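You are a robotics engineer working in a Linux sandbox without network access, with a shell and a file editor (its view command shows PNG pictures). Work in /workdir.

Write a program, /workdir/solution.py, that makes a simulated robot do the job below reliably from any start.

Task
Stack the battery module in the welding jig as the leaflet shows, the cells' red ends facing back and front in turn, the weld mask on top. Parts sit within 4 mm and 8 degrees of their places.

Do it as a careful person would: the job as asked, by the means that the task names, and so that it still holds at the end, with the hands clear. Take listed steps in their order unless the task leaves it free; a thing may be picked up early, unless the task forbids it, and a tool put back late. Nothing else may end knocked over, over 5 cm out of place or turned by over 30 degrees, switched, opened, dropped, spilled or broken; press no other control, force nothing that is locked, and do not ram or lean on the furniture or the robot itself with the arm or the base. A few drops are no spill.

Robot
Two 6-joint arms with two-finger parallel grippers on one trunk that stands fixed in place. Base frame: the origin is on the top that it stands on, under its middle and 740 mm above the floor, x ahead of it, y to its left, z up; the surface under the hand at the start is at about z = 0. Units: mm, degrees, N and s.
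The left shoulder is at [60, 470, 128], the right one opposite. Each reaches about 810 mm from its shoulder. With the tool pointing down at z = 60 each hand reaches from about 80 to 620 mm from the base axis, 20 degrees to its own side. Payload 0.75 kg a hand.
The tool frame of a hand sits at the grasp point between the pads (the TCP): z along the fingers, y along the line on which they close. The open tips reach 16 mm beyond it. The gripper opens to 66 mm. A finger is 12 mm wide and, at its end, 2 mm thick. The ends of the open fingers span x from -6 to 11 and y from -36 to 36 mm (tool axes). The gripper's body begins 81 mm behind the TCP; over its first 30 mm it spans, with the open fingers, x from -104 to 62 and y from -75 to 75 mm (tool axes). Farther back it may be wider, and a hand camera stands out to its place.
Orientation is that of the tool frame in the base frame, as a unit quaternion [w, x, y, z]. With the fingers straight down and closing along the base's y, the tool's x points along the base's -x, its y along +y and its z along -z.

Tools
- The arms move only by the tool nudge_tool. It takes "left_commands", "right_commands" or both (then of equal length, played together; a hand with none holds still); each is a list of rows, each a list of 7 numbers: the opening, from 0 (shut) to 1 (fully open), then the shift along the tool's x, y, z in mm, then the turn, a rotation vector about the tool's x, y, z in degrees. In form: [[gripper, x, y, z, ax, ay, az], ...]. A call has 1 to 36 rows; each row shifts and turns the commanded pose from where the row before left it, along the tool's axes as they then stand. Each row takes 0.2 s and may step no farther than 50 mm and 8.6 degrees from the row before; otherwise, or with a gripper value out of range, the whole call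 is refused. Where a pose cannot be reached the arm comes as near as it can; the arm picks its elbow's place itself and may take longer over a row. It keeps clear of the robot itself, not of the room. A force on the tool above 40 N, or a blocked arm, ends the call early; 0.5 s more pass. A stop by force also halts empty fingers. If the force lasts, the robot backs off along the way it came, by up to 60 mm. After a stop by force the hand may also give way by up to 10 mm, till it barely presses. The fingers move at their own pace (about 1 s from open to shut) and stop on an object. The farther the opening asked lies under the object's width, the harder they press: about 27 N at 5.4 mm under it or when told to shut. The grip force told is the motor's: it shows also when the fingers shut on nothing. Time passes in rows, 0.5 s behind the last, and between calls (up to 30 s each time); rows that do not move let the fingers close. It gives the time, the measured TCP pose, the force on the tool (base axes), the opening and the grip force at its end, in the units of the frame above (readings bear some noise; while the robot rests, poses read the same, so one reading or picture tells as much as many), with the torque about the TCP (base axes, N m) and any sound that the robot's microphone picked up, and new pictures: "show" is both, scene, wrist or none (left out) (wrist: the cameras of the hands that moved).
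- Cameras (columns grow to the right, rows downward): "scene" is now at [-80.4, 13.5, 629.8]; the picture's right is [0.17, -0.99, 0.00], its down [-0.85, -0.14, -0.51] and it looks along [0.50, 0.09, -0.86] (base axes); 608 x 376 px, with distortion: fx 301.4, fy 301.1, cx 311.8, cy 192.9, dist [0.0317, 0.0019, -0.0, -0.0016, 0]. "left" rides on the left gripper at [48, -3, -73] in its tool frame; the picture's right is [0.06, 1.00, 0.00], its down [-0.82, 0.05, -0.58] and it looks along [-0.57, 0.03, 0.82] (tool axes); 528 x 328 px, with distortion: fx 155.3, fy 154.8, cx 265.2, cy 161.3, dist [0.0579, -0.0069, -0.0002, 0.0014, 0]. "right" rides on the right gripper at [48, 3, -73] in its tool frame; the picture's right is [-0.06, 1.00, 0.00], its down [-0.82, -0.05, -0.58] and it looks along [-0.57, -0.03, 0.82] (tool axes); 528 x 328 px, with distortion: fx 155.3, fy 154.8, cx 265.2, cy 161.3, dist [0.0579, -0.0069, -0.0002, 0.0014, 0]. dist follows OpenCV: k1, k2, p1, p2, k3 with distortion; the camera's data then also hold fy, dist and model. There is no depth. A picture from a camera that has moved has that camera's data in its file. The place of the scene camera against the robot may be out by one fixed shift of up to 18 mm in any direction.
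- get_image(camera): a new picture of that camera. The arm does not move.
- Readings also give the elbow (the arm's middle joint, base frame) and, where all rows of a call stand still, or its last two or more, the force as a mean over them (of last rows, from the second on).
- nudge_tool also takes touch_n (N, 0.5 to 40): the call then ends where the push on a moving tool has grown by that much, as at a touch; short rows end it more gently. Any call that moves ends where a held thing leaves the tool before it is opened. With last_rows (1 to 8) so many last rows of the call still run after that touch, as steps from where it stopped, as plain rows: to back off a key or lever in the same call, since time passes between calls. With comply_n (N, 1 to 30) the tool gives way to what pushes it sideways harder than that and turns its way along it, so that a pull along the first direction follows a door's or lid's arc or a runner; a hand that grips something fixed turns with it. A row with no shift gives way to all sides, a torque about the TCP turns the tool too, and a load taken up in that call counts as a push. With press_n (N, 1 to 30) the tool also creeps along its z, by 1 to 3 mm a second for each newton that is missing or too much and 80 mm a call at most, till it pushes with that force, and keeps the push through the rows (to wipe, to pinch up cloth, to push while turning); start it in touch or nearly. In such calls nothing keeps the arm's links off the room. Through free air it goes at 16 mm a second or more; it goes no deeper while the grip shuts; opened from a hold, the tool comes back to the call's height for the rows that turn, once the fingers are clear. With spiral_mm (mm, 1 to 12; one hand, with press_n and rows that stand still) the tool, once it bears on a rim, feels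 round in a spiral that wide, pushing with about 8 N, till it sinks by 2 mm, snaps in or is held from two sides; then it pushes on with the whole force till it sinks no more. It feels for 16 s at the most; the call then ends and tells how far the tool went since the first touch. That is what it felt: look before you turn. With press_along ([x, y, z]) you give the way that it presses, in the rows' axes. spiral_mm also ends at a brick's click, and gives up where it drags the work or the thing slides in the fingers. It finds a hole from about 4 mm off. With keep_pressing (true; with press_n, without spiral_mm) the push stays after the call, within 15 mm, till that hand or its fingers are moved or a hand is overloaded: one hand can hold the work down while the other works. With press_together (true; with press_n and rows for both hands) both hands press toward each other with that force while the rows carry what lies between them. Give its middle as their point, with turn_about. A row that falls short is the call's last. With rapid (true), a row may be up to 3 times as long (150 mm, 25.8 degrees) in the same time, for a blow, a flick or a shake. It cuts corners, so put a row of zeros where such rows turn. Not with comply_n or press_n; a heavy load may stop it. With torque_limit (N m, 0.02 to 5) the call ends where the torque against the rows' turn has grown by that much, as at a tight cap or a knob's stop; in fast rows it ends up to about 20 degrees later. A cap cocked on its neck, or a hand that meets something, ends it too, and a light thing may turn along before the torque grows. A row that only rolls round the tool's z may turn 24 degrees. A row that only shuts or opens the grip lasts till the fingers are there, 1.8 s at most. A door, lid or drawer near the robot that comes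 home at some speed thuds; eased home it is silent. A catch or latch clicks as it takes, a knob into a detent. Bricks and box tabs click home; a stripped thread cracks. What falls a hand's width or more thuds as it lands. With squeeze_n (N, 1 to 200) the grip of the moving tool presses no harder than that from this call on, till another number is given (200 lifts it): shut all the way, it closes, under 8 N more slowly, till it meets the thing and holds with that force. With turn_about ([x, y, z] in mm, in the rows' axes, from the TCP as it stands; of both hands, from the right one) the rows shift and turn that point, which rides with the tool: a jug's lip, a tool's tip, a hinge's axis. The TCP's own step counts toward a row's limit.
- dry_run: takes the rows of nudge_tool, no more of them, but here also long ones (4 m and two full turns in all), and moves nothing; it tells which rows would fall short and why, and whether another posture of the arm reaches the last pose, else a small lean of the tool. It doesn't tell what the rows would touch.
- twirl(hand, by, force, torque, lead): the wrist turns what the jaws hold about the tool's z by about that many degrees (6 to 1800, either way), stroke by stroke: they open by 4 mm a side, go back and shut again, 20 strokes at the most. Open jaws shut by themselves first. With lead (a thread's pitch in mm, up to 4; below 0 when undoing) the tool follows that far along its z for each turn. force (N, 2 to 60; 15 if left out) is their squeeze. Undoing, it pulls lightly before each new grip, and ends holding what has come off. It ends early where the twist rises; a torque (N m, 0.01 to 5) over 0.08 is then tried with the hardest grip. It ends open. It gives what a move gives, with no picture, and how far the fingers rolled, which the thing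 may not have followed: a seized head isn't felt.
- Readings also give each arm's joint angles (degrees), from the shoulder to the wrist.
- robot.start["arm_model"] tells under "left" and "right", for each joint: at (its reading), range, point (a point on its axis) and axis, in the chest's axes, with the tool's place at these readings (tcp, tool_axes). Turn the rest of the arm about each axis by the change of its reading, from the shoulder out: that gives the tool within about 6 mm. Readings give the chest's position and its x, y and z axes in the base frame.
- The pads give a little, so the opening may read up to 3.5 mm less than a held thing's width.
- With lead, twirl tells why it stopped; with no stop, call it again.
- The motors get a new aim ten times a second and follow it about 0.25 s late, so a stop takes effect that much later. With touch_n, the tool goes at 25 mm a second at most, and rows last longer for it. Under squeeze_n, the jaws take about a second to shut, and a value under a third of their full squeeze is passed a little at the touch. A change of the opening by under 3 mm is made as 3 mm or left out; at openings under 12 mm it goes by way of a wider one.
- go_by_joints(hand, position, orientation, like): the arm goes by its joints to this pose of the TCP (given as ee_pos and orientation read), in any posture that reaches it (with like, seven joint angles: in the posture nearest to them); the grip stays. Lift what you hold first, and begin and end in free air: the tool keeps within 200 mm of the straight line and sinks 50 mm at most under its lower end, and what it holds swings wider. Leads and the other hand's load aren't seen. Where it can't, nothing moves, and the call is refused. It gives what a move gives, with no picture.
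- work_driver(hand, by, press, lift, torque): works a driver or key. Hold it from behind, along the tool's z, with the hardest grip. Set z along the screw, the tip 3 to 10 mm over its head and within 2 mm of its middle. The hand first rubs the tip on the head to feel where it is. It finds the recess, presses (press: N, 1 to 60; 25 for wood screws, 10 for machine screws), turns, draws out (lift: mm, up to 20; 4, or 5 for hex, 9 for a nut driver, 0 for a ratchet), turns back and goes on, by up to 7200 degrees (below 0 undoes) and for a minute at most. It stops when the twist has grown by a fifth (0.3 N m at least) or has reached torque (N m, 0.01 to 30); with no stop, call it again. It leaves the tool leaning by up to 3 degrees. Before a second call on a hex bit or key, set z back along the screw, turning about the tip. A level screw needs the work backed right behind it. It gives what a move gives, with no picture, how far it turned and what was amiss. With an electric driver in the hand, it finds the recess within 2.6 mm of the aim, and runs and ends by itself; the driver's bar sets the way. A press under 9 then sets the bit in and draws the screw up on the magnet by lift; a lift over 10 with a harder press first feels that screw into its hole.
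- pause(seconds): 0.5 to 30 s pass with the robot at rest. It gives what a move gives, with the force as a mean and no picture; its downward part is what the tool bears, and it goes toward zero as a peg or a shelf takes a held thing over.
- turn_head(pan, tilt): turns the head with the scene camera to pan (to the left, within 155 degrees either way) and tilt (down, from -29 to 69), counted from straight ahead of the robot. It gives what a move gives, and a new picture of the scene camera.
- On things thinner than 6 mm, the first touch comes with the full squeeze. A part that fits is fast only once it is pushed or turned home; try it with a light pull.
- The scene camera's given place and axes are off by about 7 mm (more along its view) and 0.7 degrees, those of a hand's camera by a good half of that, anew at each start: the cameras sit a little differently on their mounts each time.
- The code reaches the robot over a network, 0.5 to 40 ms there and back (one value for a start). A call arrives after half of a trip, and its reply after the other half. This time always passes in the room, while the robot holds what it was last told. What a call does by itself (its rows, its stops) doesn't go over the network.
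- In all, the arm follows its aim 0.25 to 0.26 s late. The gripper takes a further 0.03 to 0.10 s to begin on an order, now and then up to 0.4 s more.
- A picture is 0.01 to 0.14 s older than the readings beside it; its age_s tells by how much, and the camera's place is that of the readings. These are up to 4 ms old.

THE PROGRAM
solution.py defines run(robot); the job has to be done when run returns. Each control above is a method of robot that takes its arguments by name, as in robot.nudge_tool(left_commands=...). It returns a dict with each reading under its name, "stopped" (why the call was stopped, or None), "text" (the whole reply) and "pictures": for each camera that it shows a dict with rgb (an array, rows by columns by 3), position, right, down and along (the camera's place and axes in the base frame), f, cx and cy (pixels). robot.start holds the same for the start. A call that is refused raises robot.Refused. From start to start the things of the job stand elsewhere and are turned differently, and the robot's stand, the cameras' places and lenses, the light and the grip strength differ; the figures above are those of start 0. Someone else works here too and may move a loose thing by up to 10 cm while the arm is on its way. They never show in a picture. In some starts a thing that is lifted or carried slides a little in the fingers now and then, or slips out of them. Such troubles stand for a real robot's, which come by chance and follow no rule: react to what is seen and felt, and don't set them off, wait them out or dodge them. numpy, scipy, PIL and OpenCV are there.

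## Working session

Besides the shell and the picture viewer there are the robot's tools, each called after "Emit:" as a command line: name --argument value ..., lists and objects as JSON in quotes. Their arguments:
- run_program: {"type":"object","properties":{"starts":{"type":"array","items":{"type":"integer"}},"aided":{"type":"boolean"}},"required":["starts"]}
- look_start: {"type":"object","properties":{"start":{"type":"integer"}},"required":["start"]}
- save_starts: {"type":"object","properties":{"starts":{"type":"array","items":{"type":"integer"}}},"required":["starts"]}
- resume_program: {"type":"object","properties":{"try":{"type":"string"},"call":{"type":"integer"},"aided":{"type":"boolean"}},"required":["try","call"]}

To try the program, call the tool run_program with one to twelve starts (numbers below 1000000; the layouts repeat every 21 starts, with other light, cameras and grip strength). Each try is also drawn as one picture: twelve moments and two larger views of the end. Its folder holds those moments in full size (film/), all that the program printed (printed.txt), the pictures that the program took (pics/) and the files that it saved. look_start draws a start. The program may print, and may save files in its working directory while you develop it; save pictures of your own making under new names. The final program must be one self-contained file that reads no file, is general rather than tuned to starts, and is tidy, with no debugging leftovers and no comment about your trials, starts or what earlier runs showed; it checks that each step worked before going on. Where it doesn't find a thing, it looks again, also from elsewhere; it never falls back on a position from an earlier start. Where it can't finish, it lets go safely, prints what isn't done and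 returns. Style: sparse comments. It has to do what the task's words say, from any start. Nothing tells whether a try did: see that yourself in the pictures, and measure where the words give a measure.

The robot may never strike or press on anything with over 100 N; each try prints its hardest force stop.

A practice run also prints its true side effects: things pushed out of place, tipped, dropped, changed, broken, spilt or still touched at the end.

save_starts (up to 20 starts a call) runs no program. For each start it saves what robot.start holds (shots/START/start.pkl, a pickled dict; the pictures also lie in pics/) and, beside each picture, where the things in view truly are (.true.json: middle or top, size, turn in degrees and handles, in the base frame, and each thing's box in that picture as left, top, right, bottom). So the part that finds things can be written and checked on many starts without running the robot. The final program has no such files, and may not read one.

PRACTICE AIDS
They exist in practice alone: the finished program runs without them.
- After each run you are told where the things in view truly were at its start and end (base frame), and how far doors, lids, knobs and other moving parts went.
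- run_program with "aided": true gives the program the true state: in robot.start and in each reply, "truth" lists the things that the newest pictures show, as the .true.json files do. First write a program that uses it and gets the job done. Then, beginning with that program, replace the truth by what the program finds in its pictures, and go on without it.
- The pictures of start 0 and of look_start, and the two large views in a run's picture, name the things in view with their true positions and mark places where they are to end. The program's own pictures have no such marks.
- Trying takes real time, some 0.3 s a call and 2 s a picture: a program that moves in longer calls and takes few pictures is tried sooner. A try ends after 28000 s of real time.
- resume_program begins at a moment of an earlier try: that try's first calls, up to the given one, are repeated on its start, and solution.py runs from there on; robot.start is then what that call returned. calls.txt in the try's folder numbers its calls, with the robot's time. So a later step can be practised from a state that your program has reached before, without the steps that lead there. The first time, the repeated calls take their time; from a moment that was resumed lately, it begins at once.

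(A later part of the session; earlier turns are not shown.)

```bash
cd /workdir; cat src/i_job.py
```

```text
# ---------------------------------------------------------------- the job

class Place:
    """Where a part is to be put: its pose in the base, and the rims it passes on the way down.

    A rim is its height over the seat and the edges of the part's underside that may be tipped in first."""

    def __init__(self, base, T, rims=()):
        self.base, self.T, self.rims = base, T, rims
        self.height = rims[0][0] if rims else 0


class Setting:
    """Putting down the part that an arm holds."""

    def __init__(self, job, arm, place, turn):
        self.job, self.world, self.arm, self.thing, self.place = job, job.world, arm, arm.held, place
        self.turn = pose(R=place.T[:3, :3]) @ pose(yaw=turn)

    def seat(self):
        return self.job.seat(self.place) @ pose(R=self.place.T[:3, :3].T)

    def tool(self, height=0, motion=np.eye(4)):
        return self.seat() @ raised(motion, height) @ self.turn @ inv(self.world.belief[self.thing])

    def point(self, edge=(0, 0, 0)):
        return apply(self.world.belief[self.thing] @ inv(self.turn), edge)

    def height(self):
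        return (inv(self.seat()) @ self.world.where(self.thing))[2, 3]

    def highest(self):
        """How far the highest corner of the underside is over its seat."""
        foot = self.thing.shape.foot
        return (apply(inv(self.seat()) @ self.world.where(self.thing), foot) - apply(self.turn, foot))[:, 2].max()

    def look(self):
        view = self.arm.look()
        self.job.check_held(self.arm, view, exact=bool(self.place.base))
        if self.place.base:
            self.world.see(view, self.place.base, .35)

    def hover(self, height):
        self.arm.move(self.tool(height), 8)
        self.arm.touching = False
        self.look()

    def peck(self, rim, shift):
        """Hovers just over the rim and dips."""
        for _ in range(2):
            ready = self.arm.settle(self.tool(rim + 2.5, pose(shift)), self.point(), across=.55, turn=.7, tries=6)
            if ready:
                break
        note('  peck', ready, self.arm.miss(self.tool(rim + 2.5), self.point()))  #dev
        self.arm.plunge(self.height() - rim + 6, self.point())

    def tip_in(self, rim, edge):
        """Dips one edge in, slides it against its wall, and rights the part on the way down."""
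        edge = np.array(edge, float)
        way = edge / norm(edge)

        def tool(tilt, offset, depth):
            R = rot(np.cross([0, 0, 1], way) * tilt * np.degrees(2 / norm(edge)))
            return self.tool(rim - depth, pose(edge + offset * way, R) @ pose(-edge))

        path = [tool(*step) for step in ((1, -3, -3), (1, -3, 2), (1, 2.5, 2.2), (.6, 2.5, 5), (0, 2, 10), (0, 0, 14))]
        if any(self.arm.joints_for(T, self.arm.q) is None for T in path):
            return self.peck(rim, (0, 0, 0))
        self.arm.move(path[0], 6)
        self.arm.settle(path[0], self.point(edge), across=1.5, height=2, turn=1.5, tries=3)
        self.arm.settle(path[1], self.point(edge), across=1.5, height=.8, turn=1.5, tries=3)
        note('  tipped', self.arm.miss(path[1], self.point(edge)))  #dev
        self.arm.travel(self.arm.line(path[1], path[2]), 3)
        self.arm.touching = True
        note('  slid', self.arm.miss(path[1], self.point(edge)))  #dev
        self.arm.travel([q for a, b in zip(path[2:], path[3:]) for q in self.arm.line(a, b)], 4)

    def enter(self, rim, edges):
        shifts = [(0, 0, 0)] * 3 + [(0, .7, 0), (0, -.7, 0), (.7, 0, 0), (-.7, 0, 0), (0, 1.3, 0), (0, -1.3, 0), (0, 0, 0)]
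        for attempt, shift in enumerate(shifts):
            self.hover(rim + 6)
            if edges and attempt % 3 < 2:
                self.tip_in(rim, edges[attempt % len(edges)])
            else:
                self.peck(rim, shift)
            if self.height() < rim - 2:
                self.look()
            note('entry', rim, attempt, self.height() - rim, self.highest() - rim, self.arm.miss(self.tool(self.height()), self.point()))  #dev
            if self.highest() < rim - 1.5:
                return
        raise Trouble(f'the {self.thing.kind} does not go in')

    def sink(self):
        """Goes down to the seat by stages, and gives up where the part catches."""
        for _ in range(6):
            if self.height() > 12:
                goal = max(self.height() - 18, 4)
                self.arm.move(self.tool(goal), 6)
                miss = self.arm.miss(self.tool(goal), self.point())
                note('  sink', goal, miss)  #dev
                if miss[2] < -11 or norm(miss[:2]) > 7:
                    return False
        for attempt, shift in enumerate(((0, 0, 0), (0, 0, 0), (0, 2, 0), (0, -2, 0), (2, 0, 0), (-2, 0, 0))):
            if attempt:
                self.arm.move(self.tool(self.height() + 2), 4)
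            self.arm.move(self.tool(-3 - min(attempt, 2), pose(shift)), 4)
            self.arm.touching = True
            self.look()
            note('seat', self.height(), self.highest(), self.arm.miss(self.tool(), self.point()))  #dev
            if self.highest() < (min(2.4 + .4 * attempt, 3.6) if self.place.base else 4.5 + attempt):
                return True
        return False

    def lower(self):
        for _ in range(3):
            for rim, edges in self.place.rims:
                self.enter(rim, edges)
            if self.sink():
                return self.arm.relax()
        raise Trouble(f'the {self.thing.kind} does not go down')


class Job(Rig):

    # ---- planning

    def seat(self, place):
        return self.belief[place.base] @ place.T if place.base else place.T

    def access(self, arm, tool, rise, width, room, up=UP):
        """The cost of coming straight down to a pose of the tool."""
        if abs(tool[:3, 1] @ up) > .4 or tool[2, 2] > .1:
            return np.inf
        balls, q, cost, cramped = hand_balls(width), None, 0.0, False
        for T in (raised(tool, height, up) for height in (0, rise / 2, rise)):
            gap = room.clearance(T, balls)
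            q = arm.joints_for(T, q) if gap >= 1.5 else None
            if q is None or q[2] < 20:
                return np.inf
            margin = np.minimum(q - arm.chain.low, arm.chain.high - q).min()
            cost = max(cost, max(0, 42 - q[2]) ** 2 / 60 + max(0, 8 - margin) / 2 + max(0, 5 - gap))
            cramped = cramped or self.cramped(arm, q)
        return cost + (self.squeeze(arm, tool, rise) if cramped else 0)

    @staticmethod
    def depth(thing, hold, up=UP):
        """How far the fingertips reach down a thing, with the tool at the pose `hold` in its frame."""
        return ((thing.shape.corners - apply(hold, TIPS)) @ up).max()

    def takes(self, thing, start, skew=False):
        """Ways to take a thing at the pose `start`: cost, arm and grip."""
        fallen, ways = not upright(start), []
        room = Room(self.world, [thing], [(thing.shape, start)] if fallen else [])
        for grip, arm in itertools.product((g for g in thing.shape.grips if (bool(g.skew), g.rescue) == (skew, fallen)), self.arms):
            if skew and sum(way[0] < grip.cost + 8 for way in ways) > 4:
                break
            tool, up, own_up = grip.way_in(start)
            if up[2] > .6:
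                cost = grip.cost + fallen * (tilt_of(tool @ pose(R=DOWN)) / 30) ** 2 + 4 * thing.tried.count((arm, grip))
                cost += self.access(arm, tool, self.depth(thing, grip.T, own_up) + grip.rise, grip.gap, room, up)
                ways += [(cost + norm(start[:2, 3] - arm.shoulder[:2]) / 100, arm, grip)] * int(cost < np.inf)
        return sorted(ways, key=lambda way: way[0])

    def plan(self, thing, takes, place):
        """The best of these ways to carry a thing to a place: cost, thing, arm, grip, and the turn of one that has no front."""
        room, best = Room(self.world, [thing]), (np.inf,)
        for cost, arm, grip in takes:
            if cost > best[0] or grip.rescue and place.base and grip.lean > 20:
                continue
            for turn in range(0, 360, thing.shape.period):
                tool = self.seat(place) @ pose(yaw=turn) @ grip.T
                total = cost + self.access(arm, tool, place.height + 18, grip.release, room)
                if total < best[0]:
                    total += 3 * sum(arm.joints_for(raised(tool @ swung(angle), place.height + 22)) is None for angle in thing.shape.swings)
                if total < best[0]:
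                    best = total, thing, arm, grip, turn
        return best

    def stops(self, thing, anywhere=False):
        """Places where one hand may leave a thing for the other, the best first."""
        world = self.world
        if thing.kind == 'plate':
            taken = [self.belief[t][1, 3] for t in world.known() if t.base is self.jig and t is not thing]
            free = sorted((y for y in SLOTS if all(abs(y - other) > 10 for other in taken)), key=lambda y: abs(y + self.belief[self.jig][1, 3]))
            yield from (Place(self.jig, pose([0, y, FLOOR]), [(WALL_TOP - FLOOR, ())]) for y in free)
            if not anywhere:
                return
        room, balls = Room(world, [thing]), shape_balls(thing.shape)
        spots = [(x, y) for x in range(60, 441, 20) for y in range(-160, 161, 20)]
        spots.sort(key=lambda p: np.hypot(p[0] - 60, abs(p[1]) + 470))
        fallen = thing.holder.grip.rescue if thing.holder else not upright(world.where(thing))
        rests = thing.shape.rests[:3 if fallen else 1]
        for rest, (margin, stride) in itertools.product(rests, ((40, 1), (20, 3))):
            poses = (pose([x, y, 0], yaw=yaw) @ rest for x, y in spots[::stride] for yaw in range(0, thing.shape.period if upright(rest) else 360, 45))
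            yield from itertools.islice((Place(None, T) for T in poses if room.clearance(T, balls, floor=False) >= margin), 80)

    def leads_on(self, thing, stop, place):
        """Whether a thing left at a stop can go on well: to its place, or if it lies there, towards standing up."""
        start = self.seat(stop)
        ways = self.takes(thing, start)
        return self.plan(thing, ways, place)[0] < 13 if upright(start) else any(grip.lean < tilt_of(start) - 35 for _, _, grip in ways)

    # ---- handling

    def sight(self, arm, thing, doubt, wide=None, need=None):
        view = arm.look()
        if thing.base and not self.world.see(view, thing.base, .28) and thing.base is not self.jig:
            return False
        if wide:
            return self.world.see_either(view, thing, spread(doubt), spread(wide))
        return self.world.see(view, thing, need, spread(doubt))

    def check_held(self, arm, view, exact=True):
        """Makes sure that the fingers still have their thing, and sees how it sits in them."""
        if arm.width < arm.grip.least:
            raise Trouble(f'the {arm.held.kind} slipped out')
        if not self.world.see_held(view, arm.held) and exact and arm.held.kind not in LINKS:
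            raise Trouble(f'the {arm.held.kind} sits askew in the fingers')

    def pick(self, arm, thing, grip):
        note('carry', thing.kind, arm.hand, untwist(self.world.where(thing)), 'lean', grip.lean, grip.thick, grip.skew, grip.rescue)  #dev
        world = self.world
        _, up, own_up = grip.way_in(world.where(thing))
        depth = self.depth(thing, grip.T, own_up)
        loose = np.array([1, 1, 1, .5, .5, .5] if grip.rescue else [1, 1, .2, .05, .05, 1])

        def tool(height=0):
            return raised(grip.way_in(world.where(thing))[0], height, up)

        thing.tried.append((arm, grip))
        arm.opening = grip.gap
        self.go(arm, tool(depth + grip.rise))
        if not self.sight(arm, thing, 1.5 * loose, None if thing.base or grip.rescue else [6, 6, .3, .1, .1, 7]):
            raise Missing(thing)
        arm.move(tool(depth + 8))
        if not self.sight(arm, thing, .3 * loose, need=thing.shape.need - .12):
            raise Missing(thing)
        arm.settle(tool(depth + 5), across=1.2, height=2.5, turn=1.2)
        arm.move(tool(1), 8)
        arm.settle(tool(), across=.9, height=.9, turn=.8)
        note('grip miss', arm.miss(tool(), TIPS))  #dev
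        thing.handled = True
        arm.set_opening(0)
        note('width', arm.width)  #dev
        if not grip.least < arm.width < grip.thick + 2 + grip.skew / 4:
            raise Trouble(f'the fingers did not get the {thing.kind}')
        rims = [(thing.base.shape.top - thing.base.shape.holds[2], ())] if thing.base and thing.base.shape.holds else ()
        thing.haunts = [thing.place or Place(thing.base, self.belief[thing] if grip.rescue else flat(self.belief[thing]), rims)]
        miss = untwist(inv(PADS) @ inv(arm.tool()) @ world.where(thing) @ grip.approach @ PADS) * [1, 0, 1, 0, 1, 0]
        held = PADS @ twist(miss) @ inv(PADS) @ inv(grip.T)
        self.belief.set(thing, held, spread([1, .2, .8, .5 + grip.skew / 5, 1.5, .6 + grip.skew / 3], inv(held) @ PADS))
        thing.holder, thing.base, arm.held, arm.grip = arm, None, thing, grip
        arm.rise(min(35, depth + grip.rise))
        self.check_held(arm, arm.look())
        left = self.depth(thing, inv(self.belief[thing]), own_up)
        note('depth', depth, left)  #dev
        if left < .5 * depth:
            raise Trouble(f'the {thing.kind} hangs too low in the fingers')

    def put(self, arm, place, turn=0):
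        thing, setting = arm.held, Setting(self, arm, place, turn)
        note('put', thing.kind, bool(place.base), untwist(place.T))  #dev
        thing.haunts = [place, *thing.haunts[-1:]]
        hovers = (setting.tool(place.height + h) for h in range(22 + 3 * max(thing.shape.swings), 8, -4))
        self.go(arm, next((T for T in hovers if arm.joints_for(raised(T, 4)) is not None), setting.tool(place.height + 10)))
        setting.look()
        setting.lower()
        arm.set_opening(arm.grip.release)
        thing.holder, arm.held, thing.place = None, None, place
        sigmas = [.8, .8, 1.2, .7, .7, 1] if place.base else [2, 2, .5, .2, .2, 2 + arm.grip.skew / 3]
        self.world.locate(thing, place.T @ pose(yaw=turn), sigmas, place.base)
        arm.rise(self.depth(thing, arm.grip.T, self.belief[thing][2, :3]) + 20)
        # What has been righted is looked at afresh, to be sure which way it faces.
        thing.lost = arm.grip.rescue and not place.base
        if not thing.lost and not self.sight(arm, thing, [0] * 6, [2, 2, 4, 3, 3, 3]):
            raise Missing(thing)
        note('placed', thing.kind, untwist(inv(place.T @ pose(yaw=turn)) @ self.belief[thing]))  #dev

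    def sits(self, thing, place):
        miss = untwist(inv(self.seat(place)) @ self.world.where(thing))
        return norm(miss[:3]) < 3 and np.hypot(norm(miss[3:5]), wrap(miss[5], thing.shape.period)) < 5

    def bring(self, things, place):
        """Carries one of the things to the place, or, where no hand can do so well, to a stop on the way."""
        world = self.world
        takes = {t: self.takes(t, world.where(t)) for t in things}
        direct = min((self.plan(t, takes[t], place) for t in things), key=lambda plan: plan[0])
        for thing in sorted(things, key=lambda t: takes[t][0][0] if takes[t] else np.inf) if direct[0] > 14 else ():
            ways = takes[thing]
            if not ways or ways[0][0] > 13:
                ways = sorted(ways + self.takes(thing, world.where(thing), skew=True), key=lambda way: way[0])
            ways = [way for way in ways if way[0] < ways[0][0] + 10][:40]
            for stop in self.stops(thing) if ways else ():
                first = self.plan(thing, ways, stop)
                if first[0] < min(direct[0], ways[0][0] + 10) and self.leads_on(thing, stop, place):
                    _, _, arm, grip, _ = first
                    self.pick(arm, thing, grip)
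                    self.set_down(arm, [stop], lambda other: self.leads_on(thing, other, place))
                    return thing.tried.clear()
        if direct[0] == np.inf:
            raise Trouble(f'no hand can bring the {things[0].kind} to its place')
        _, thing, arm, grip, turn = direct
        self.pick(arm, thing, grip)
        self.put(arm, place, turn)

    def set_down(self, arm, places, suits=lambda place: True, anywhere=False):
        """Puts what an arm holds in one of these places, or at another stop."""
        thing, room, tries = arm.held, Room(self.world), 0
        for place, turn in itertools.product([*places, *self.stops(thing, anywhere)], range(0, 360, thing.shape.period)):
            if tries > (2 if place.base else 5):
                continue
            if self.access(arm, Setting(self, arm, place, turn).tool(), place.height + 22, arm.grip.release, room) < 14 and suits(place):
                try:
                    return self.put(arm, place, turn)
                except Trouble:
                    tries += 1
                    self.back_off(arm)
                    if not arm.held:
                        raise
        raise Trouble(f'the {thing.kind} cannot be put down')

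    def back_off(self, arm):
        """Lifts a hand straight up, till it and its load are clear."""
        arm.relax()
        if arm.held and arm.width < arm.grip.least:
            thing, T = arm.held, self.world.where(arm.held)
            thing.holder = arm.held = thing.place = None
            self.world.locate(thing, T, ROUGH)
            thing.lost = True
        if not arm.held and arm.opening == 0:
            arm.set_opening(min(OPEN, arm.width + 10))
        for _ in range(8):
            if Room(self.world).clearance(arm.tool(), self.balls(arm)) > 12 or arm.rise(20) < 10:
                break

    def recover(self, trouble):
        for arm in self.arms:
            if not arm.parked:
                self.back_off(arm)
            if arm.held:
                self.set_down(arm, arm.held.haunts[-1:])
        if isinstance(trouble, Missing):
            thing, base = trouble.thing, trouble.thing.base
            if base and base.shape.holds:
                view = self.close_view(self.world.where(base)[:3, 3], (240, 280, 320))
                if not (view and self.world.see(view, base, doubt=spread([3, 3, 0, 0, 0, 2]))):
                    thing = base
            if base and thing is not base:
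                thing.haunts.insert(0, thing.place or Place(base, self.belief[thing]))
            thing.lost = True

    def refind(self, thing):
        """Looks for a lost thing in the places where it may have settled, then everywhere."""
        world, last = self.world, self.world.where(thing)[:3, 3]
        for place in (p for p in thing.haunts if p.base and norm(self.seat(p)[:2, 3] - last[:2]) < 60):
            view = self.close_view(apply(self.seat(place), [0, 0, thing.shape.top]), (150, 180, 210, 250))
            if view:
                world.see(view, place.base, .35)
                world.locate(thing, place.T, [3, 3, 3, 2, 2, 3], place.base)
                thing.lost, thing.place = not world.see(view, thing), place
                if not thing.lost:
                    return
        thing.haunts, thing.place = [], None
        self.search([thing], last if last.any() else None)

    def fill(self, kind, place):
        world, failures, pending = self.world, 0, None
        for _ in range(16):
            try:
                if pending:
                    self.recover(pending)
                    pending = None
                wanted = [t for t in world.things if t.kind == kind and not t.done]
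                for thing in world.things:
                    if thing.lost and (thing.shape.holds and any(t.base is thing for t in wanted) or thing in wanted and thing.haunts):
                        self.refind(thing)
                if not any(t in world.known() for t in wanted):
                    self.refind(wanted[0])
                things = [t for t in wanted if t in world.known()]
                if not things:
                    raise Trouble(f'no {kind} was found')
                there = [t for t in things if t.place is place]
                if there and self.sits(there[0], place):
                    there[0].done = True
                    return
                self.bring(there or things, place)
            except Trouble as trouble:
                note('TROUBLE', trouble)  #dev
                failures, pending = failures + 1, trouble
                if failures > 6:
                    raise
        raise Trouble(f'the {kind} does not sit right')

    def steps(self):
        def at(x, y, z, rims, yaw=0):
            return Place(self.jig, pose([x, y, z], yaw=yaw), rims)

        def cell(k):
            top = (108, [(0, np.sign(BAYS[k]) * 14, 0)]) if k in (0, 5) else (102, [(0, 14, 0), (0, -14, 0)])
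            return at(0, BAYS[k], FLOOR, [top, (WALL_TOP - FLOOR, [(28, 0, 0), (-28, 0, 0)])], 180 * (k % 2))

        def link(x, y):
            return at(x, y, FLOOR + 113.2, [(6.8, ())])

        side = np.sign(self.belief[next(t for t in self.world.things if t.kind == 'rack')][1, 3])
        return [*(('plate', at(0, y, FLOOR, [(WALL_TOP - FLOOR, ())])) for y in SLOTS * -side),
                *(('cell', cell(k)) for k in (0, 2, 4, 1, 3, 5)),
                ('carrier', at(0, 0, FLOOR + 108.6, [(39.4, ())])),
                *(('link', link(STUD_X, y)) for y in SLOTS[::2]),
                *(('link', link(-STUD_X, y)) for y in SLOTS[1::2]),
                ('black link', link(-STUD_X, 3 * PITCH)), ('red link', link(-STUD_X, -3 * PITCH)),
                ('mask', at(0, 0, FLOOR + 115.2, [(16.4, ())]))]

    def work(self):
        self.survey()
        self.todo = self.steps()
        self.finish()

    def finish(self):
        while self.todo:
            checkpoint(self)  #dev
            self.fill(*self.todo[0])
            self.todo.pop(0)

    def withdraw(self):
        """Leaves both hands empty and clear."""
        def let_go(arm):
            if arm.held:
                self.set_down(arm, arm.held.haunts[-1:], anywhere=True)

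        for arm in self.arms:
            for step in (self.back_off, let_go, self.back_off, self.park):
                try:
                    if not arm.parked:
                        step(arm)
                except Trouble as trouble:
                    print(f'While withdrawing, {trouble}.')


def run(robot):
    job = Job(robot)
    try:
        job.work()
    except Trouble as trouble:
        left = ', '.join(kind for kind, _ in job.todo) or 'all parts'
        print(f'Stopped because {trouble}. Not placed: {left}.')
    job.withdraw()
```

```bash
cd /workdir; cat src/g_world.py src/h_rig.py
```

```text
# ---------------------------------------------------------------- what is where

NOISE = spread([.15, .15, .25, .1, .1, .08])
SURE = np.zeros((6, 6))
ROUGH = [8, 8, .5, .2, .2, 4]
LINKS = ('link', 'black link', 'red link')


def swung(angle, pads=PADS):
    return pads @ pose(R=rot([0, angle, 0])) @ inv(pads)


def shifted(view, near, pads):
    """The fit of a held thing that has moved down, along the pads or round them, if that explains the picture much better."""
    moves = [(down, 0, 0) for down in range(-6, 19, 4)] + [(0, along, 0) for along in (-6, -3, 3, 6)]
    moves += [(down, 0, swing) for down in (-5, 0) for swing in (-15, -10, -5, 5, 10, 15)]
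    if near.score < near.shape.need:
        moves += itertools.product(range(-8, 29, 4), range(-12, 13, 3), range(-18, 19, 6))
    ahead = pads[:3, 0] * [1, 1, 0]
    guesses = [near.guess @ swung(swing, pads) @ pose(along * ahead - [0, 0, down]) for down, along, swing in moves]
    fit = hunt(view, near.shape, guesses, near.prior + spread([.7, .2, 1.3, .3, 1.5, .3], pads), near.others, Fit.evidence)
    gain = .15 if near.shape in [SHAPES[kind] for kind in LINKS] else .04
    if fit and fit.score > max(near.score + gain, .4) and fit.evidence() > near.evidence() + .07 * near.seen:
        return fit


class Thing:
    """Its pose is kept in the frame of the arm that holds it, else of the base it rests in, else of the robot."""

    def __init__(self, kind, base=None):
        self.kind, self.shape = kind, SHAPES[kind]
        self.holder, self.base, self.place, self.haunts, self.tried = None, base, None, [], []
        self.lost = self.done = self.handled = False


class World:
    def __init__(self, robot):
        self.belief = Belief()
        self.arms = [Arm(robot, hand, self.belief) for hand in ('left', 'right')]
        self.head = Head(robot, self.belief)
        self.things, self.area = [], None
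        self.add('stand', np.eye(4), np.zeros(6))

    def add(self, kind, T=None, sigmas=ROUGH, base=None):
        thing = Thing(kind, base)
        self.things.append(thing)
        self.locate(thing, np.eye(4) if T is None else T, sigmas, base)
        thing.lost = T is None
        return thing

    def locate(self, thing, T, sigmas, base=None):
        thing.base, thing.lost = base, False
        self.belief.set(thing, T, spread(sigmas))

    def known(self):
        return [t for t in self.things if not t.lost and not (t.base and t.base.lost)]

    def where(self, thing):
        T = self.belief[thing]
        return thing.holder.tool() @ T if thing.holder else self.belief[thing.base] @ T if thing.base else T

    def in_the_way(self, view, thing, T):
        """The other things that may hide a thing at pose T in the camera's frame, in that frame."""
        def extent(shape, pose_):
            X = apply(pose_, shape.corners.reshape(-1, 3))
            return (X[:, :2] / np.maximum(X[:, 2:], 1)).min(0), (X[:, :2] / np.maximum(X[:, 2:], 1)).max(0)
        low, high = extent(thing.shape, T)
        found = []
        for other in self.things:
            if other is not thing and other.kind != 'table' and other.holder in (None, view.source) and (other in self.known() or other.base is thing):
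                To = T @ self.belief[other] if other.base is thing else inv(view.T) @ self.where(other)
                a, b = extent(other.shape, To)
                if (a < high + .1).all() and (b > low - .1).all():
                    found.append((other.shape, To))
        return found

    def match(self, view, thing, doubt=SURE, shape=None):
        """The fit of a thing where it is expected, with some added doubt."""
        belief, source = self.belief, view.source
        C, terms = (belief[source.mount], [(source.mount, np.eye(6))]) if thing.holder else source.camera(view)
        T = inv(C) @ (belief[thing] if thing.holder else self.where(thing))
        terms = [(key, -adjoint(inv(T)) @ block) for key, block in terms] + [(thing, np.eye(6))]
        H = belief.matrix(terms + ([(thing.base, adjoint(inv(belief[thing])))] if thing.base else []))
        others = () if shape else self.in_the_way(view, thing, T)
        return H, Fit(view, shape or thing.shape, T, H @ belief.cov @ H.T + doubt + NOISE, others)

    def see(self, view, thing, need=None, doubt=SURE, shape=None):
        """Whether the thing is where it is expected; if so, all estimates learn from it."""
        H, fit = self.match(view, thing, doubt, shape)
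        note_fit(view, thing, fit)  #dev
        if fit.score < (need or thing.shape.need) or fit.seen < 8:
            return False
        self.belief.loosen(thing, doubt)
        self.belief.update(H, fit.prior, untwist(inv(fit.guess) @ fit.T), fit.cov)
        view.T = view.source.camera(view)[0]
        return True

    def see_either(self, view, thing, doubt, wide):
        """The same, but with the wide doubt where that explains the picture much better."""
        near, far = (self.match(view, thing, d)[1] for d in (doubt, wide))
        return self.see(view, thing, doubt=wide if far.evidence() > near.evidence() + .07 * near.seen else doubt)

    def see_held(self, view, thing):
        """Sees how a thing sits in the fingers, allowing that it has slid or swung round the pads."""
        pads = inv(self.belief[thing]) @ PADS
        steady = spread([.3, .05, .3, .05, .4, .1], pads)
        near = self.match(view, thing, steady)[1]
        far = shifted(view, near, pads)
        if far:
            note('  shifted', thing.kind, near.score, far.score, untwist(inv(pads) @ inv(near.guess) @ far.T @ pads))  #dev
            T = view.mount @ far.T
            self.belief.set(thing, T, spread([1, .4, 1, .6, 1.2, .6], inv(T) @ PADS))
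        return self.see(view, thing, thing.shape.need - .07, steady)

    def see_fingers(self, view):
        fingers = Thing('stand')
        fingers.holder = view.source
        self.belief.set(fingers, np.eye(4), np.zeros((6, 6)))
        hidden, view.hidden = view.hidden, np.zeros_like(view.hidden)
        found = self.see(view, fingers, .4, shape=finger_shape(view.width))
        view.hidden = hidden
        return found

    def uncovered(self, view, over=0):
        """Where the picture shows none of the known things that are taller than `over`."""
        cover = np.zeros((view.h, view.w), np.uint8)
        for thing in (t for t in self.known() if t.kind != 'table' and t.shape.top > over):
            for box in apply(inv(view.T) @ self.where(thing), thing.shape.corners):
                X = np.concatenate([np.linspace(box[a], box[a | bit], 8) for a in range(8) for bit in (1, 2, 4) if not a & bit])
                X = X[X[:, 2] > 10]
                if len(X) > 2:
                    cv2.fillConvexPoly(cover, cv2.convexHull(np.round(view.project(X)).astype(np.int32)), 1)
        return 1 - np.maximum(cv2.dilate(cover, np.ones((5, 5))), view.hidden).astype(np.float32)

    def marks(self, thing):
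        """The coloured marks of a thing; of a holder, with the parts that are still in it."""
        inside = [self.belief[t][:2, 3] for t in self.things if t.base is thing]
        return [m for m in thing.shape.marks if not thing.shape.holds or m[2] <= thing.shape.top
                or any(abs(m[1] - y) < 16 and abs(m[0] - x) < 45 for x, y in inside)]

    def tumble(self, views, thing, area=None):
        """The likeliest pose of a lost cell or plate, which may lie in any way, and its score."""
        x0, x1, y0, y1 = area or self.area
        masks = []
        for view in views:
            x, y, _ = view.on_level(np.argwhere(np.ones((view.h, view.w)))[:, ::-1], 30).T.reshape(3, view.h, view.w)
            masks.append(self.uncovered(view, 35) * (x > x0 - 20) * (x < x1 + 20) * (y > y0 - 20) * (y < y1 + 20))
        return tumble(views, masks, thing.shape)

    def leads(self, view, thing, area=None, count=1):
        """Where on the table the picture suggests a lost thing, with scores."""
        if thing.shape.skin:
            return [self.tumble([view], thing, area)]
        yaws = range(0, thing.shape.period, 15 if thing.kind in LINKS else 4)
        return sweep(view, self.marks(thing), area or self.area, yaws, self.uncovered(view), count)

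    def confirm(self, view, thing, T):
        """Takes a lost thing as found if a hand's picture shows its edges and colours near pose T."""
        turns = (-24, -12, 0, 12, 24) if thing.kind in LINKS else (0,)
        found = []
        for k, rest in enumerate(thing.shape.rests if thing.handled else thing.shape.rests[:1]):
            guesses = [inv(view.T) @ T @ pose(yaw=turn + back) @ rest for turn in turns for back in (0, 180)[:1 + (k > 0)]]
            doubt = spread([4, 4, 1.5, .5, .5, 4], inv(rest))
            fit = hunt(view, thing.shape, guesses, doubt, self.in_the_way(view, thing, inv(view.T) @ T @ rest))
            if fit and fit.seen > 50:
                note('  confirm', thing.kind, k, fit.score, fit.seen, likeness(view, self.marks(thing), flat(view.T @ fit.T @ inv(rest), 0)), untwist(view.T @ fit.T @ inv(rest)))  #dev
                found.append((fit.score, flat(view.T @ fit.T @ inv(rest), 0), rest))
        score, T, rest = max(found, key=lambda f: f[0], default=(0, T, None))
        if score < .42 or likeness(view, self.marks(thing), T) < (.35 if upright(rest) else .15):
            return False
        self.locate(thing, T @ rest, np.abs(np.reshape([2, 2, .5, .3, .3, 2], (2, 3)) @ rest[:3, :3]).ravel())
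        thing.lost = not self.see(view, thing, .36)
        return not thing.lost


class Room:
    """The boxes that a hand and its load must keep clear of."""

    def __init__(self, world, without=(), extra=()):
        shapes = [*((t.shape, world.where(t)) for t in world.known() if not t.holder and t not in without), *extra]
        frames = np.array([T @ pose(box.mean(0)) for shape, T in shapes for box in shape.boxes])
        self.half = np.concatenate([shape.boxes[:, 1] - shape.boxes[:, 0] for shape, _ in shapes]) / 2
        self.centre, self.axes, self.size = frames[:, :3, 3], frames[:, :3, :3], norm(self.half, 1)

    def clearance(self, T, balls, floor=True):
        X = apply(T, balls[:, :3])
        low, high = X.min(0) - 45, X.max(0) + 45
        near = norm(self.centre - np.clip(self.centre, low, high), 1) < self.size
        gap = (X[:, 2] - balls[:, 3]).min() if floor else 40.0
        if near.any():
            axes = self.axes[near].transpose(2, 0, 1)
            local = (axes @ X.T - (axes * self.centre[near]).sum(2, keepdims=True)).astype(np.float32)
            d = np.abs(local) - self.half[near].T[:, :, None].astype(np.float32)
            gap = min(gap, (np.sqrt((np.maximum(d, 0) ** 2).sum(0)) + np.minimum(d.max(0), 0) - balls[:, 3]).min())
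        return min(gap, 40.0)


def shape_balls(shape, T=np.eye(4)):
    """Points all over a shape at pose T."""
    X = [np.stack(np.meshgrid(*(np.linspace(a, b, int((b - a) / 12) + 2) for a, b in box.T)), -1).reshape(-1, 3) for box in shape.boxes]
    X = apply(T, np.concatenate(X))
    return np.c_[X, np.zeros(len(X))]


def route(arm, goal, room, balls, barred):
    """A short way in joint space from the arm's place to the goal that keeps well clear of everything."""
    error = arm.error(goal)

    def gap(q):
        return room.clearance(arm.chain.fk(q + error), balls)

    nodes, least = [arm.q, goal], min(7, gap(arm.q) - 1.5, gap(goal) - 1.5)
    for q in (arm.q, goal):
        T = arm.tool(q)
        inward = np.r_[arm.shoulder[:2] - T[:2, 3], 0]
        shifts = [(0, 0, z) for z in (40, 90, 150)] + [(x, 0, z) for x in (-90, 90) for z in (10, 70)]
        shifts += [inward / norm(inward) * r + [0, 0, z] for r, z in ((40, 40), (70, 0), (70, 90), (140, 60), (140, 140), (-70, 90))]
        nodes += [n for n in (arm.joints_for(pose(s) @ T, q) for s in shifts) if n is not None]
        nodes.append(np.array([q[0], -5, 74, 0, 111, q[5]]))
    random = np.random.default_rng(0)

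    def freedom(q):
        return gap(q) + .1 * arm.chain.fk(q)[2, 3]

    def climb(q):
        """Small random steps out of a narrow place."""
        for step in random.normal(size=(250, 6)) * [3, 3, 4, 2, 4, 4]:
            if arm.chain.allows(q + step) and min(gap(q + step), gap(q + step / 2)) > least and freedom(q + step) > freedom(q):
                q = q + step
                yield q

    for _ in range(3):
        way = shortest(nodes, [arm.chain.fk(q)[:3, 3] for q in nodes], gap, least, barred)
        if way:
            return way
        nodes += [*list(climb(arm.q))[:40:2], *list(climb(goal))[:40:2]]
    raise Trouble('there is no clear way')


def shortest(nodes, places, gap, least, barred):
    """The cheapest way from the first node to the second, with a toll on narrow gaps."""
    def length(i, j):
        return max(norm(places[i] - places[j]), 2.5 * np.abs(nodes[i] - nodes[j]).max())

    def toll(i, j):
        n, total = int(length(i, j) / 12) + 1, 0.0
        for k in sorted(range(1, n + 1), key=lambda k: (k * .618) % 1):
            room = gap(nodes[i] + (nodes[j] - nodes[i]) * k / n)
            if room < least:
                return np.inf
            total += max(0, 30 - room) ** 2 / 6
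        return np.inf if barred(np.linspace(nodes[i], nodes[j], min(n, 30) + 1)[1:]).any() else total

    queue, came = [(0.0, 0.0, 0, 0, True)], {}
    while queue:
        guess, cost, i, j, checked = heapq.heappop(queue)
        if j in came or guess == np.inf:
            continue
        if not checked:
            extra = toll(i, j)
            heapq.heappush(queue, (guess + extra, cost + extra, i, j, True))
            continue
        came[j] = i
        if j == 1:
            way = [1]
            while came[way[-1]]:
                way.append(came[way[-1]])
            return [nodes[k] for k in reversed(way)]
        for k in set(range(len(nodes))) - set(came):
            c = cost + length(j, k) + 15
            heapq.heappush(queue, (c + length(k, 1), c, j, k, False))


# ---------------------------------------------------------------- moving about and finding things

class Rig:
    """The robot in its surroundings."""

    def __init__(self, robot):
        self.robot = robot
        self.world = World(robot)
        self.belief, self.arms = self.world.belief, self.world.arms
        self.body, self.tested = Room(self.world), {}
        self.jig, self.todo = None, []

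    def cramped(self, arm, q):
        return q[2] > 136 or self.body.clearance(arm.chain.fk(q), WIDE_HAND, floor=False) < 35

    def barred(self, arm, joints):
        """Which of these joint positions the robot would refuse as too near its own body."""
        return arm.refused(joints) if any(self.cramped(arm, q) for q in joints) else np.zeros(len(joints), bool)

    def squeeze(self, arm, tool, rise):
        """The cost of how near the robot's own body is on the way down to a pose of the tool."""
        key = (arm.hand, *np.round(tool[:3, 3] / 3), *np.round(tool[:3, :2].ravel() * 20), rise // 3)
        if key not in self.tested:
            self.clear_for(arm)
            way = min((np.r_[body - tool[:2, 3], 0] for body in (0, arm.shoulder[:2])), key=norm)
            joints = [arm.joints_for(pose(nearer * way / norm(way)) @ raised(tool, h)) for nearer in (2, 8) for h in (rise, rise / 2, 0)]
            joints = list(itertools.takewhile(lambda q: q is not None, joints))
            free = np.argmax([*arm.refused(joints), True]) if joints else 0
            self.tested[key] = 1 if free == 6 else 6 if free >= 3 else np.inf
        return self.tested[key]

    def balls(self, arm):
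        if arm.held:
            shape, T = arm.held.shape, self.belief[arm.held]
            return np.concatenate([hand_balls(arm.width), *(shape_balls(shape, swung(angle) @ T) for angle in shape.swings)])
        return hand_balls(max(arm.width, arm.opening))

    def drive(self, arm, T):
        q = arm.joints_for(T)
        if q is None:
            raise Trouble('a pose is out of reach')
        arm.travel(route(arm, q, Room(self.world), self.balls(arm), lambda joints: self.barred(arm, joints)))

    def park(self, arm):
        if not arm.parked:
            self.drive(arm, pose([330, arm.shoulder[1], 320], rot([0, -10, 0]) @ DOWN))
            arm.parked = True

    def clear_for(self, arm):
        for other in self.arms:
            if other is not arm:
                self.park(other)

    def go(self, arm, T):
        self.clear_for(arm)
        arm.parked = False
        self.drive(arm, T)

    def vantage(self, arm, point, heading, slant, distances, margin=35):
        """A pose in free air from which the hand's camera sees the point, or None."""
        room, balls, turn = Room(self.world), self.balls(arm), rot([0, 0, heading])
        for distance in distances:
            for lean in (slant - 10, slant - 20, slant):
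                T = pose(point + turn @ rot([0, -slant, 0]) @ [0, 0, distance], turn @ rot([0, -lean, 0]) @ DOWN)
                T = T @ pose(-MOUNT[arm.hand][:3, 3])
                q = arm.joints_for(T)
                if q is not None and q[2] > 25 and room.clearance(T, balls) > margin and not self.cramped(arm, q):
                    return T

    def overview(self, pan=0.0, tilt=58.0):
        for arm in self.arms:
            self.park(arm)
        view = self.world.head.look(pan, tilt)
        if self.jig:
            self.world.see(view, self.jig, .25)
        return view

    def close_view(self, point, distances, unlike=()):
        """A hand's picture of a point on the table, from another side than the views `unlike`, or None."""
        around = apply(pose(point), [(x, y, 3) for x in (-20, 20) for y in (-20, 20)])
        ways = []
        for arm in (a for a in self.arms if not a.held):
            way = point[:2] - arm.shoulder[:2]
            for turn in (0, 45, -45, 90, -90, 140, -140):
                for slant in (0, -15, 15, 30, 45):
                    T = self.vantage(arm, point, np.degrees(np.arctan2(way[1], way[0])) + turn, slant, distances, 25)
                    if T is not None:
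                        eye = apply(T, MOUNT[arm.hand][:3, 3])
                        hidden = sum(blocked(apply(inv(B), eye), apply(inv(B), around), t.shape.boxes).sum()
                                     for t in self.world.known() for B in [self.world.where(t)])
                        alike = sum(max(0, .8 - norm(unit(eye - point) - unit(view.T[:3, 3] - point))) for view in unlike)
                        ways.append((norm(eye - point) + 60 * hidden + 500 * alike + abs(turn) / 6 + abs(slant) / 2 + norm(way) / 20, arm, T))
                if ways and min(w[0] for w in ways) < distances[0] + 45:
                    break
        if not ways:
            return None
        _, arm, T = min(ways, key=lambda w: w[0])
        self.go(arm, T)
        return arm.look()

    def landmark(self, kind, xs, ys, sigmas):
        """Finds a thing by its outline with the head, from any of these rough places; returns it and the picture."""
        for pan, tilt in ((0, 58), (10, 50), (-10, 66), (-10, 45)):
            view = self.overview(pan, tilt)
            guesses = [inv(view.T) @ pose([x, y, 0]) for x in xs for y in ys]
            fit = hunt(view, SHAPES[kind], guesses, spread([13, 13, 4, .5, .5, sigmas[5]]))
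            note(kind, fit.score, fit.seen, untwist(view.T @ fit.T))  #dev
            if fit and fit.score > .33:
                thing = self.world.add(kind, flat(view.T @ fit.T, 0), sigmas)
                self.world.see(view, thing, .25)
                return thing, view
        raise Trouble(f'the {kind} was not found')

    def survey(self):
        world = self.world
        for arm in self.arms:
            world.see_fingers(arm.view(self.robot.start['pictures'][arm.hand]))
        across = range(-120, 121, 60)
        self.jig, _ = self.landmark('jig', range(140, 321, 60), across, [15, 15, .3, .05, .05, 2.5])
        self.landmark('leaflet', range(380, 621, 60), across, [15, 15, 2, .3, .3, 3])
        table, view = self.landmark('table', range(560, 861, 60), across, [15, 15, 2, .2, .2, 1.5])
        x, y = self.belief[table][:2, 3]
        world.area = (-60, x - 25, y - TABLE_HALF + 22, y + TABLE_HALF - 22)
        for kind in ('tray', 'rack', 'carrier', 'mask'):
            thing = world.add(kind)
            if thing.shape.holds:
                part, spots, z = thing.shape.holds
                for x, y in spots:
                    world.add(part, pose([x, y, z]), [1.2, 1.2, .5, .7, .7, 1.5], thing)
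            score, T = sweep(view, thing.shape.marks, world.area, range(0, thing.shape.period, 4))[0]
            note('sweep', kind, score, untwist(T))  #dev
            if score > .25:
                world.locate(thing, T, ROUGH)
                world.see(view, thing, .3)
        for kind in ('link',) * 4 + LINKS:
            world.add(kind)
        for arm in self.arms:
            self.calibrate(arm)
        self.search([t for t in world.things if t.lost and t.kind not in LINKS])
        self.search([t for t in world.things if t.lost], limit=3)

    def calibrate(self, arm):
        """Learns the errors of an arm's joints from views of the jig."""
        side, seen = np.sign(arm.shoulder[1]), 0
        for heading, slant in ((-80, 38), (-140, 28), (-60, 12), (0, 35), (60, 5)):
            point = apply(self.belief[self.jig], [0, side * 50, 50])
            T = self.vantage(arm, point, side * heading, slant, (250, 280, 310))
            if T is not None:
                self.go(arm, T)
                seen += self.world.see(arm.look(), self.jig)
        note('offsets', arm.hand, seen, self.belief[arm.offset], untwist(self.belief[self.jig]))  #dev
        if not seen:
            raise Trouble(f'the {arm.hand} hand does not see the jig')

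    def views(self, near):
        """Pictures to search in: of the place `near`, from the head, then from the hands all over the table."""
        if near is not None:
            yield self.close_view(np.r_[near[:2], 0], (240, 280))
        yield self.overview()
        jig = self.belief[self.jig][:2, 3]
        behind = [self.world.where(t)[:2, 3] * (1 + 130 / norm(self.world.where(t)[:2, 3])) for t in self.world.known() if t.shape.holds]
        for point in [jig + [125, 70], jig + [125, -70], *behind, *((x, y) for y in (-480, -240, 0, 240, 480) for x in (520, 300, 80))]:
            if Room(self.world).clearance(pose([*point, 10]), np.zeros((1, 4)), floor=False) > 0:
                yield self.close_view(np.r_[point, 0], (230, 270, 320))
        yield self.overview(15, 50)
        yield self.overview(-15, 50)

    def search(self, things, near=None, limit=None):
        """Looks till these things are all known."""
        world, tried = self.world, []
        views = itertools.islice(self.views(near), limit)
        while any(t.lost for t in things):
            view = next(views, False)
            if view is False:
                return
            kinds = {t.kind: t for t in things if t.lost and view}
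            leads = [(score, kind, T) for kind, t in kinds.items() for score, T in world.leads(view, t, count=7 if kind == 'link' else 2)]
            note('leads', *(f'{k} {s:.2f} {T[:2, 3]}' for s, k, T in leads if s > .1))  #dev
            for score, kind, T in sorted(leads, key=lambda lead: -lead[0]):
                thing = next((t for t in things if t.lost and t.kind == kind), None)
                taken = [world.where(t)[:2, 3] for t in world.known() if t.kind in LINKS] + [p for k, p in tried if k == kind]
                if thing and score > .22 and all(norm(T[:2, 3] - p) > 25 for p in taken):
                    tried.append((kind, T[:2, 3]))
                    self.inspect(thing, T)

    def inspect(self, thing, T):
        """Follows up a lead with close views."""
        world, views = self.world, []
        point = apply(T, thing.shape.middle) if thing.shape.skin else T[:3, 3]
        area = np.repeat(point[:2], 2) + np.tile([-1, 1], 2) * (110 if thing.shape.skin else 40)
        for _ in range(3 if thing.shape.skin else 1 + thing.handled):
            view = self.close_view(point, (150, 180, 210, 250) if thing.kind in LINKS else (220, 250, 280, 320), views)
            leads = [T for score, T in world.leads(view, thing, tuple(area), 2) if score > .15] if view else ()
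            if not leads and not views or not view:
                break
            views.append(view)
            if not thing.shape.skin and any(world.confirm(view, thing, T) for T in leads):
                return
        if thing.shape.skin and len(views) > 1:
            score, T = world.tumble(views, thing, tuple(area))
            world.locate(thing, T, np.zeros(6))
            self.belief.loosen(thing, spread([3, 3, 3, 3, 3, 3], pose(thing.shape.middle)))
            views.sort(key=lambda view: -world.match(view, thing)[1].evidence())
            thing.lost = score < .25 or not [view for view in views if world.see(view, thing)]
            note('  tumble', score, thing.lost, apply(self.belief[thing], thing.shape.middle), self.belief[thing][2, :3])  #dev
```

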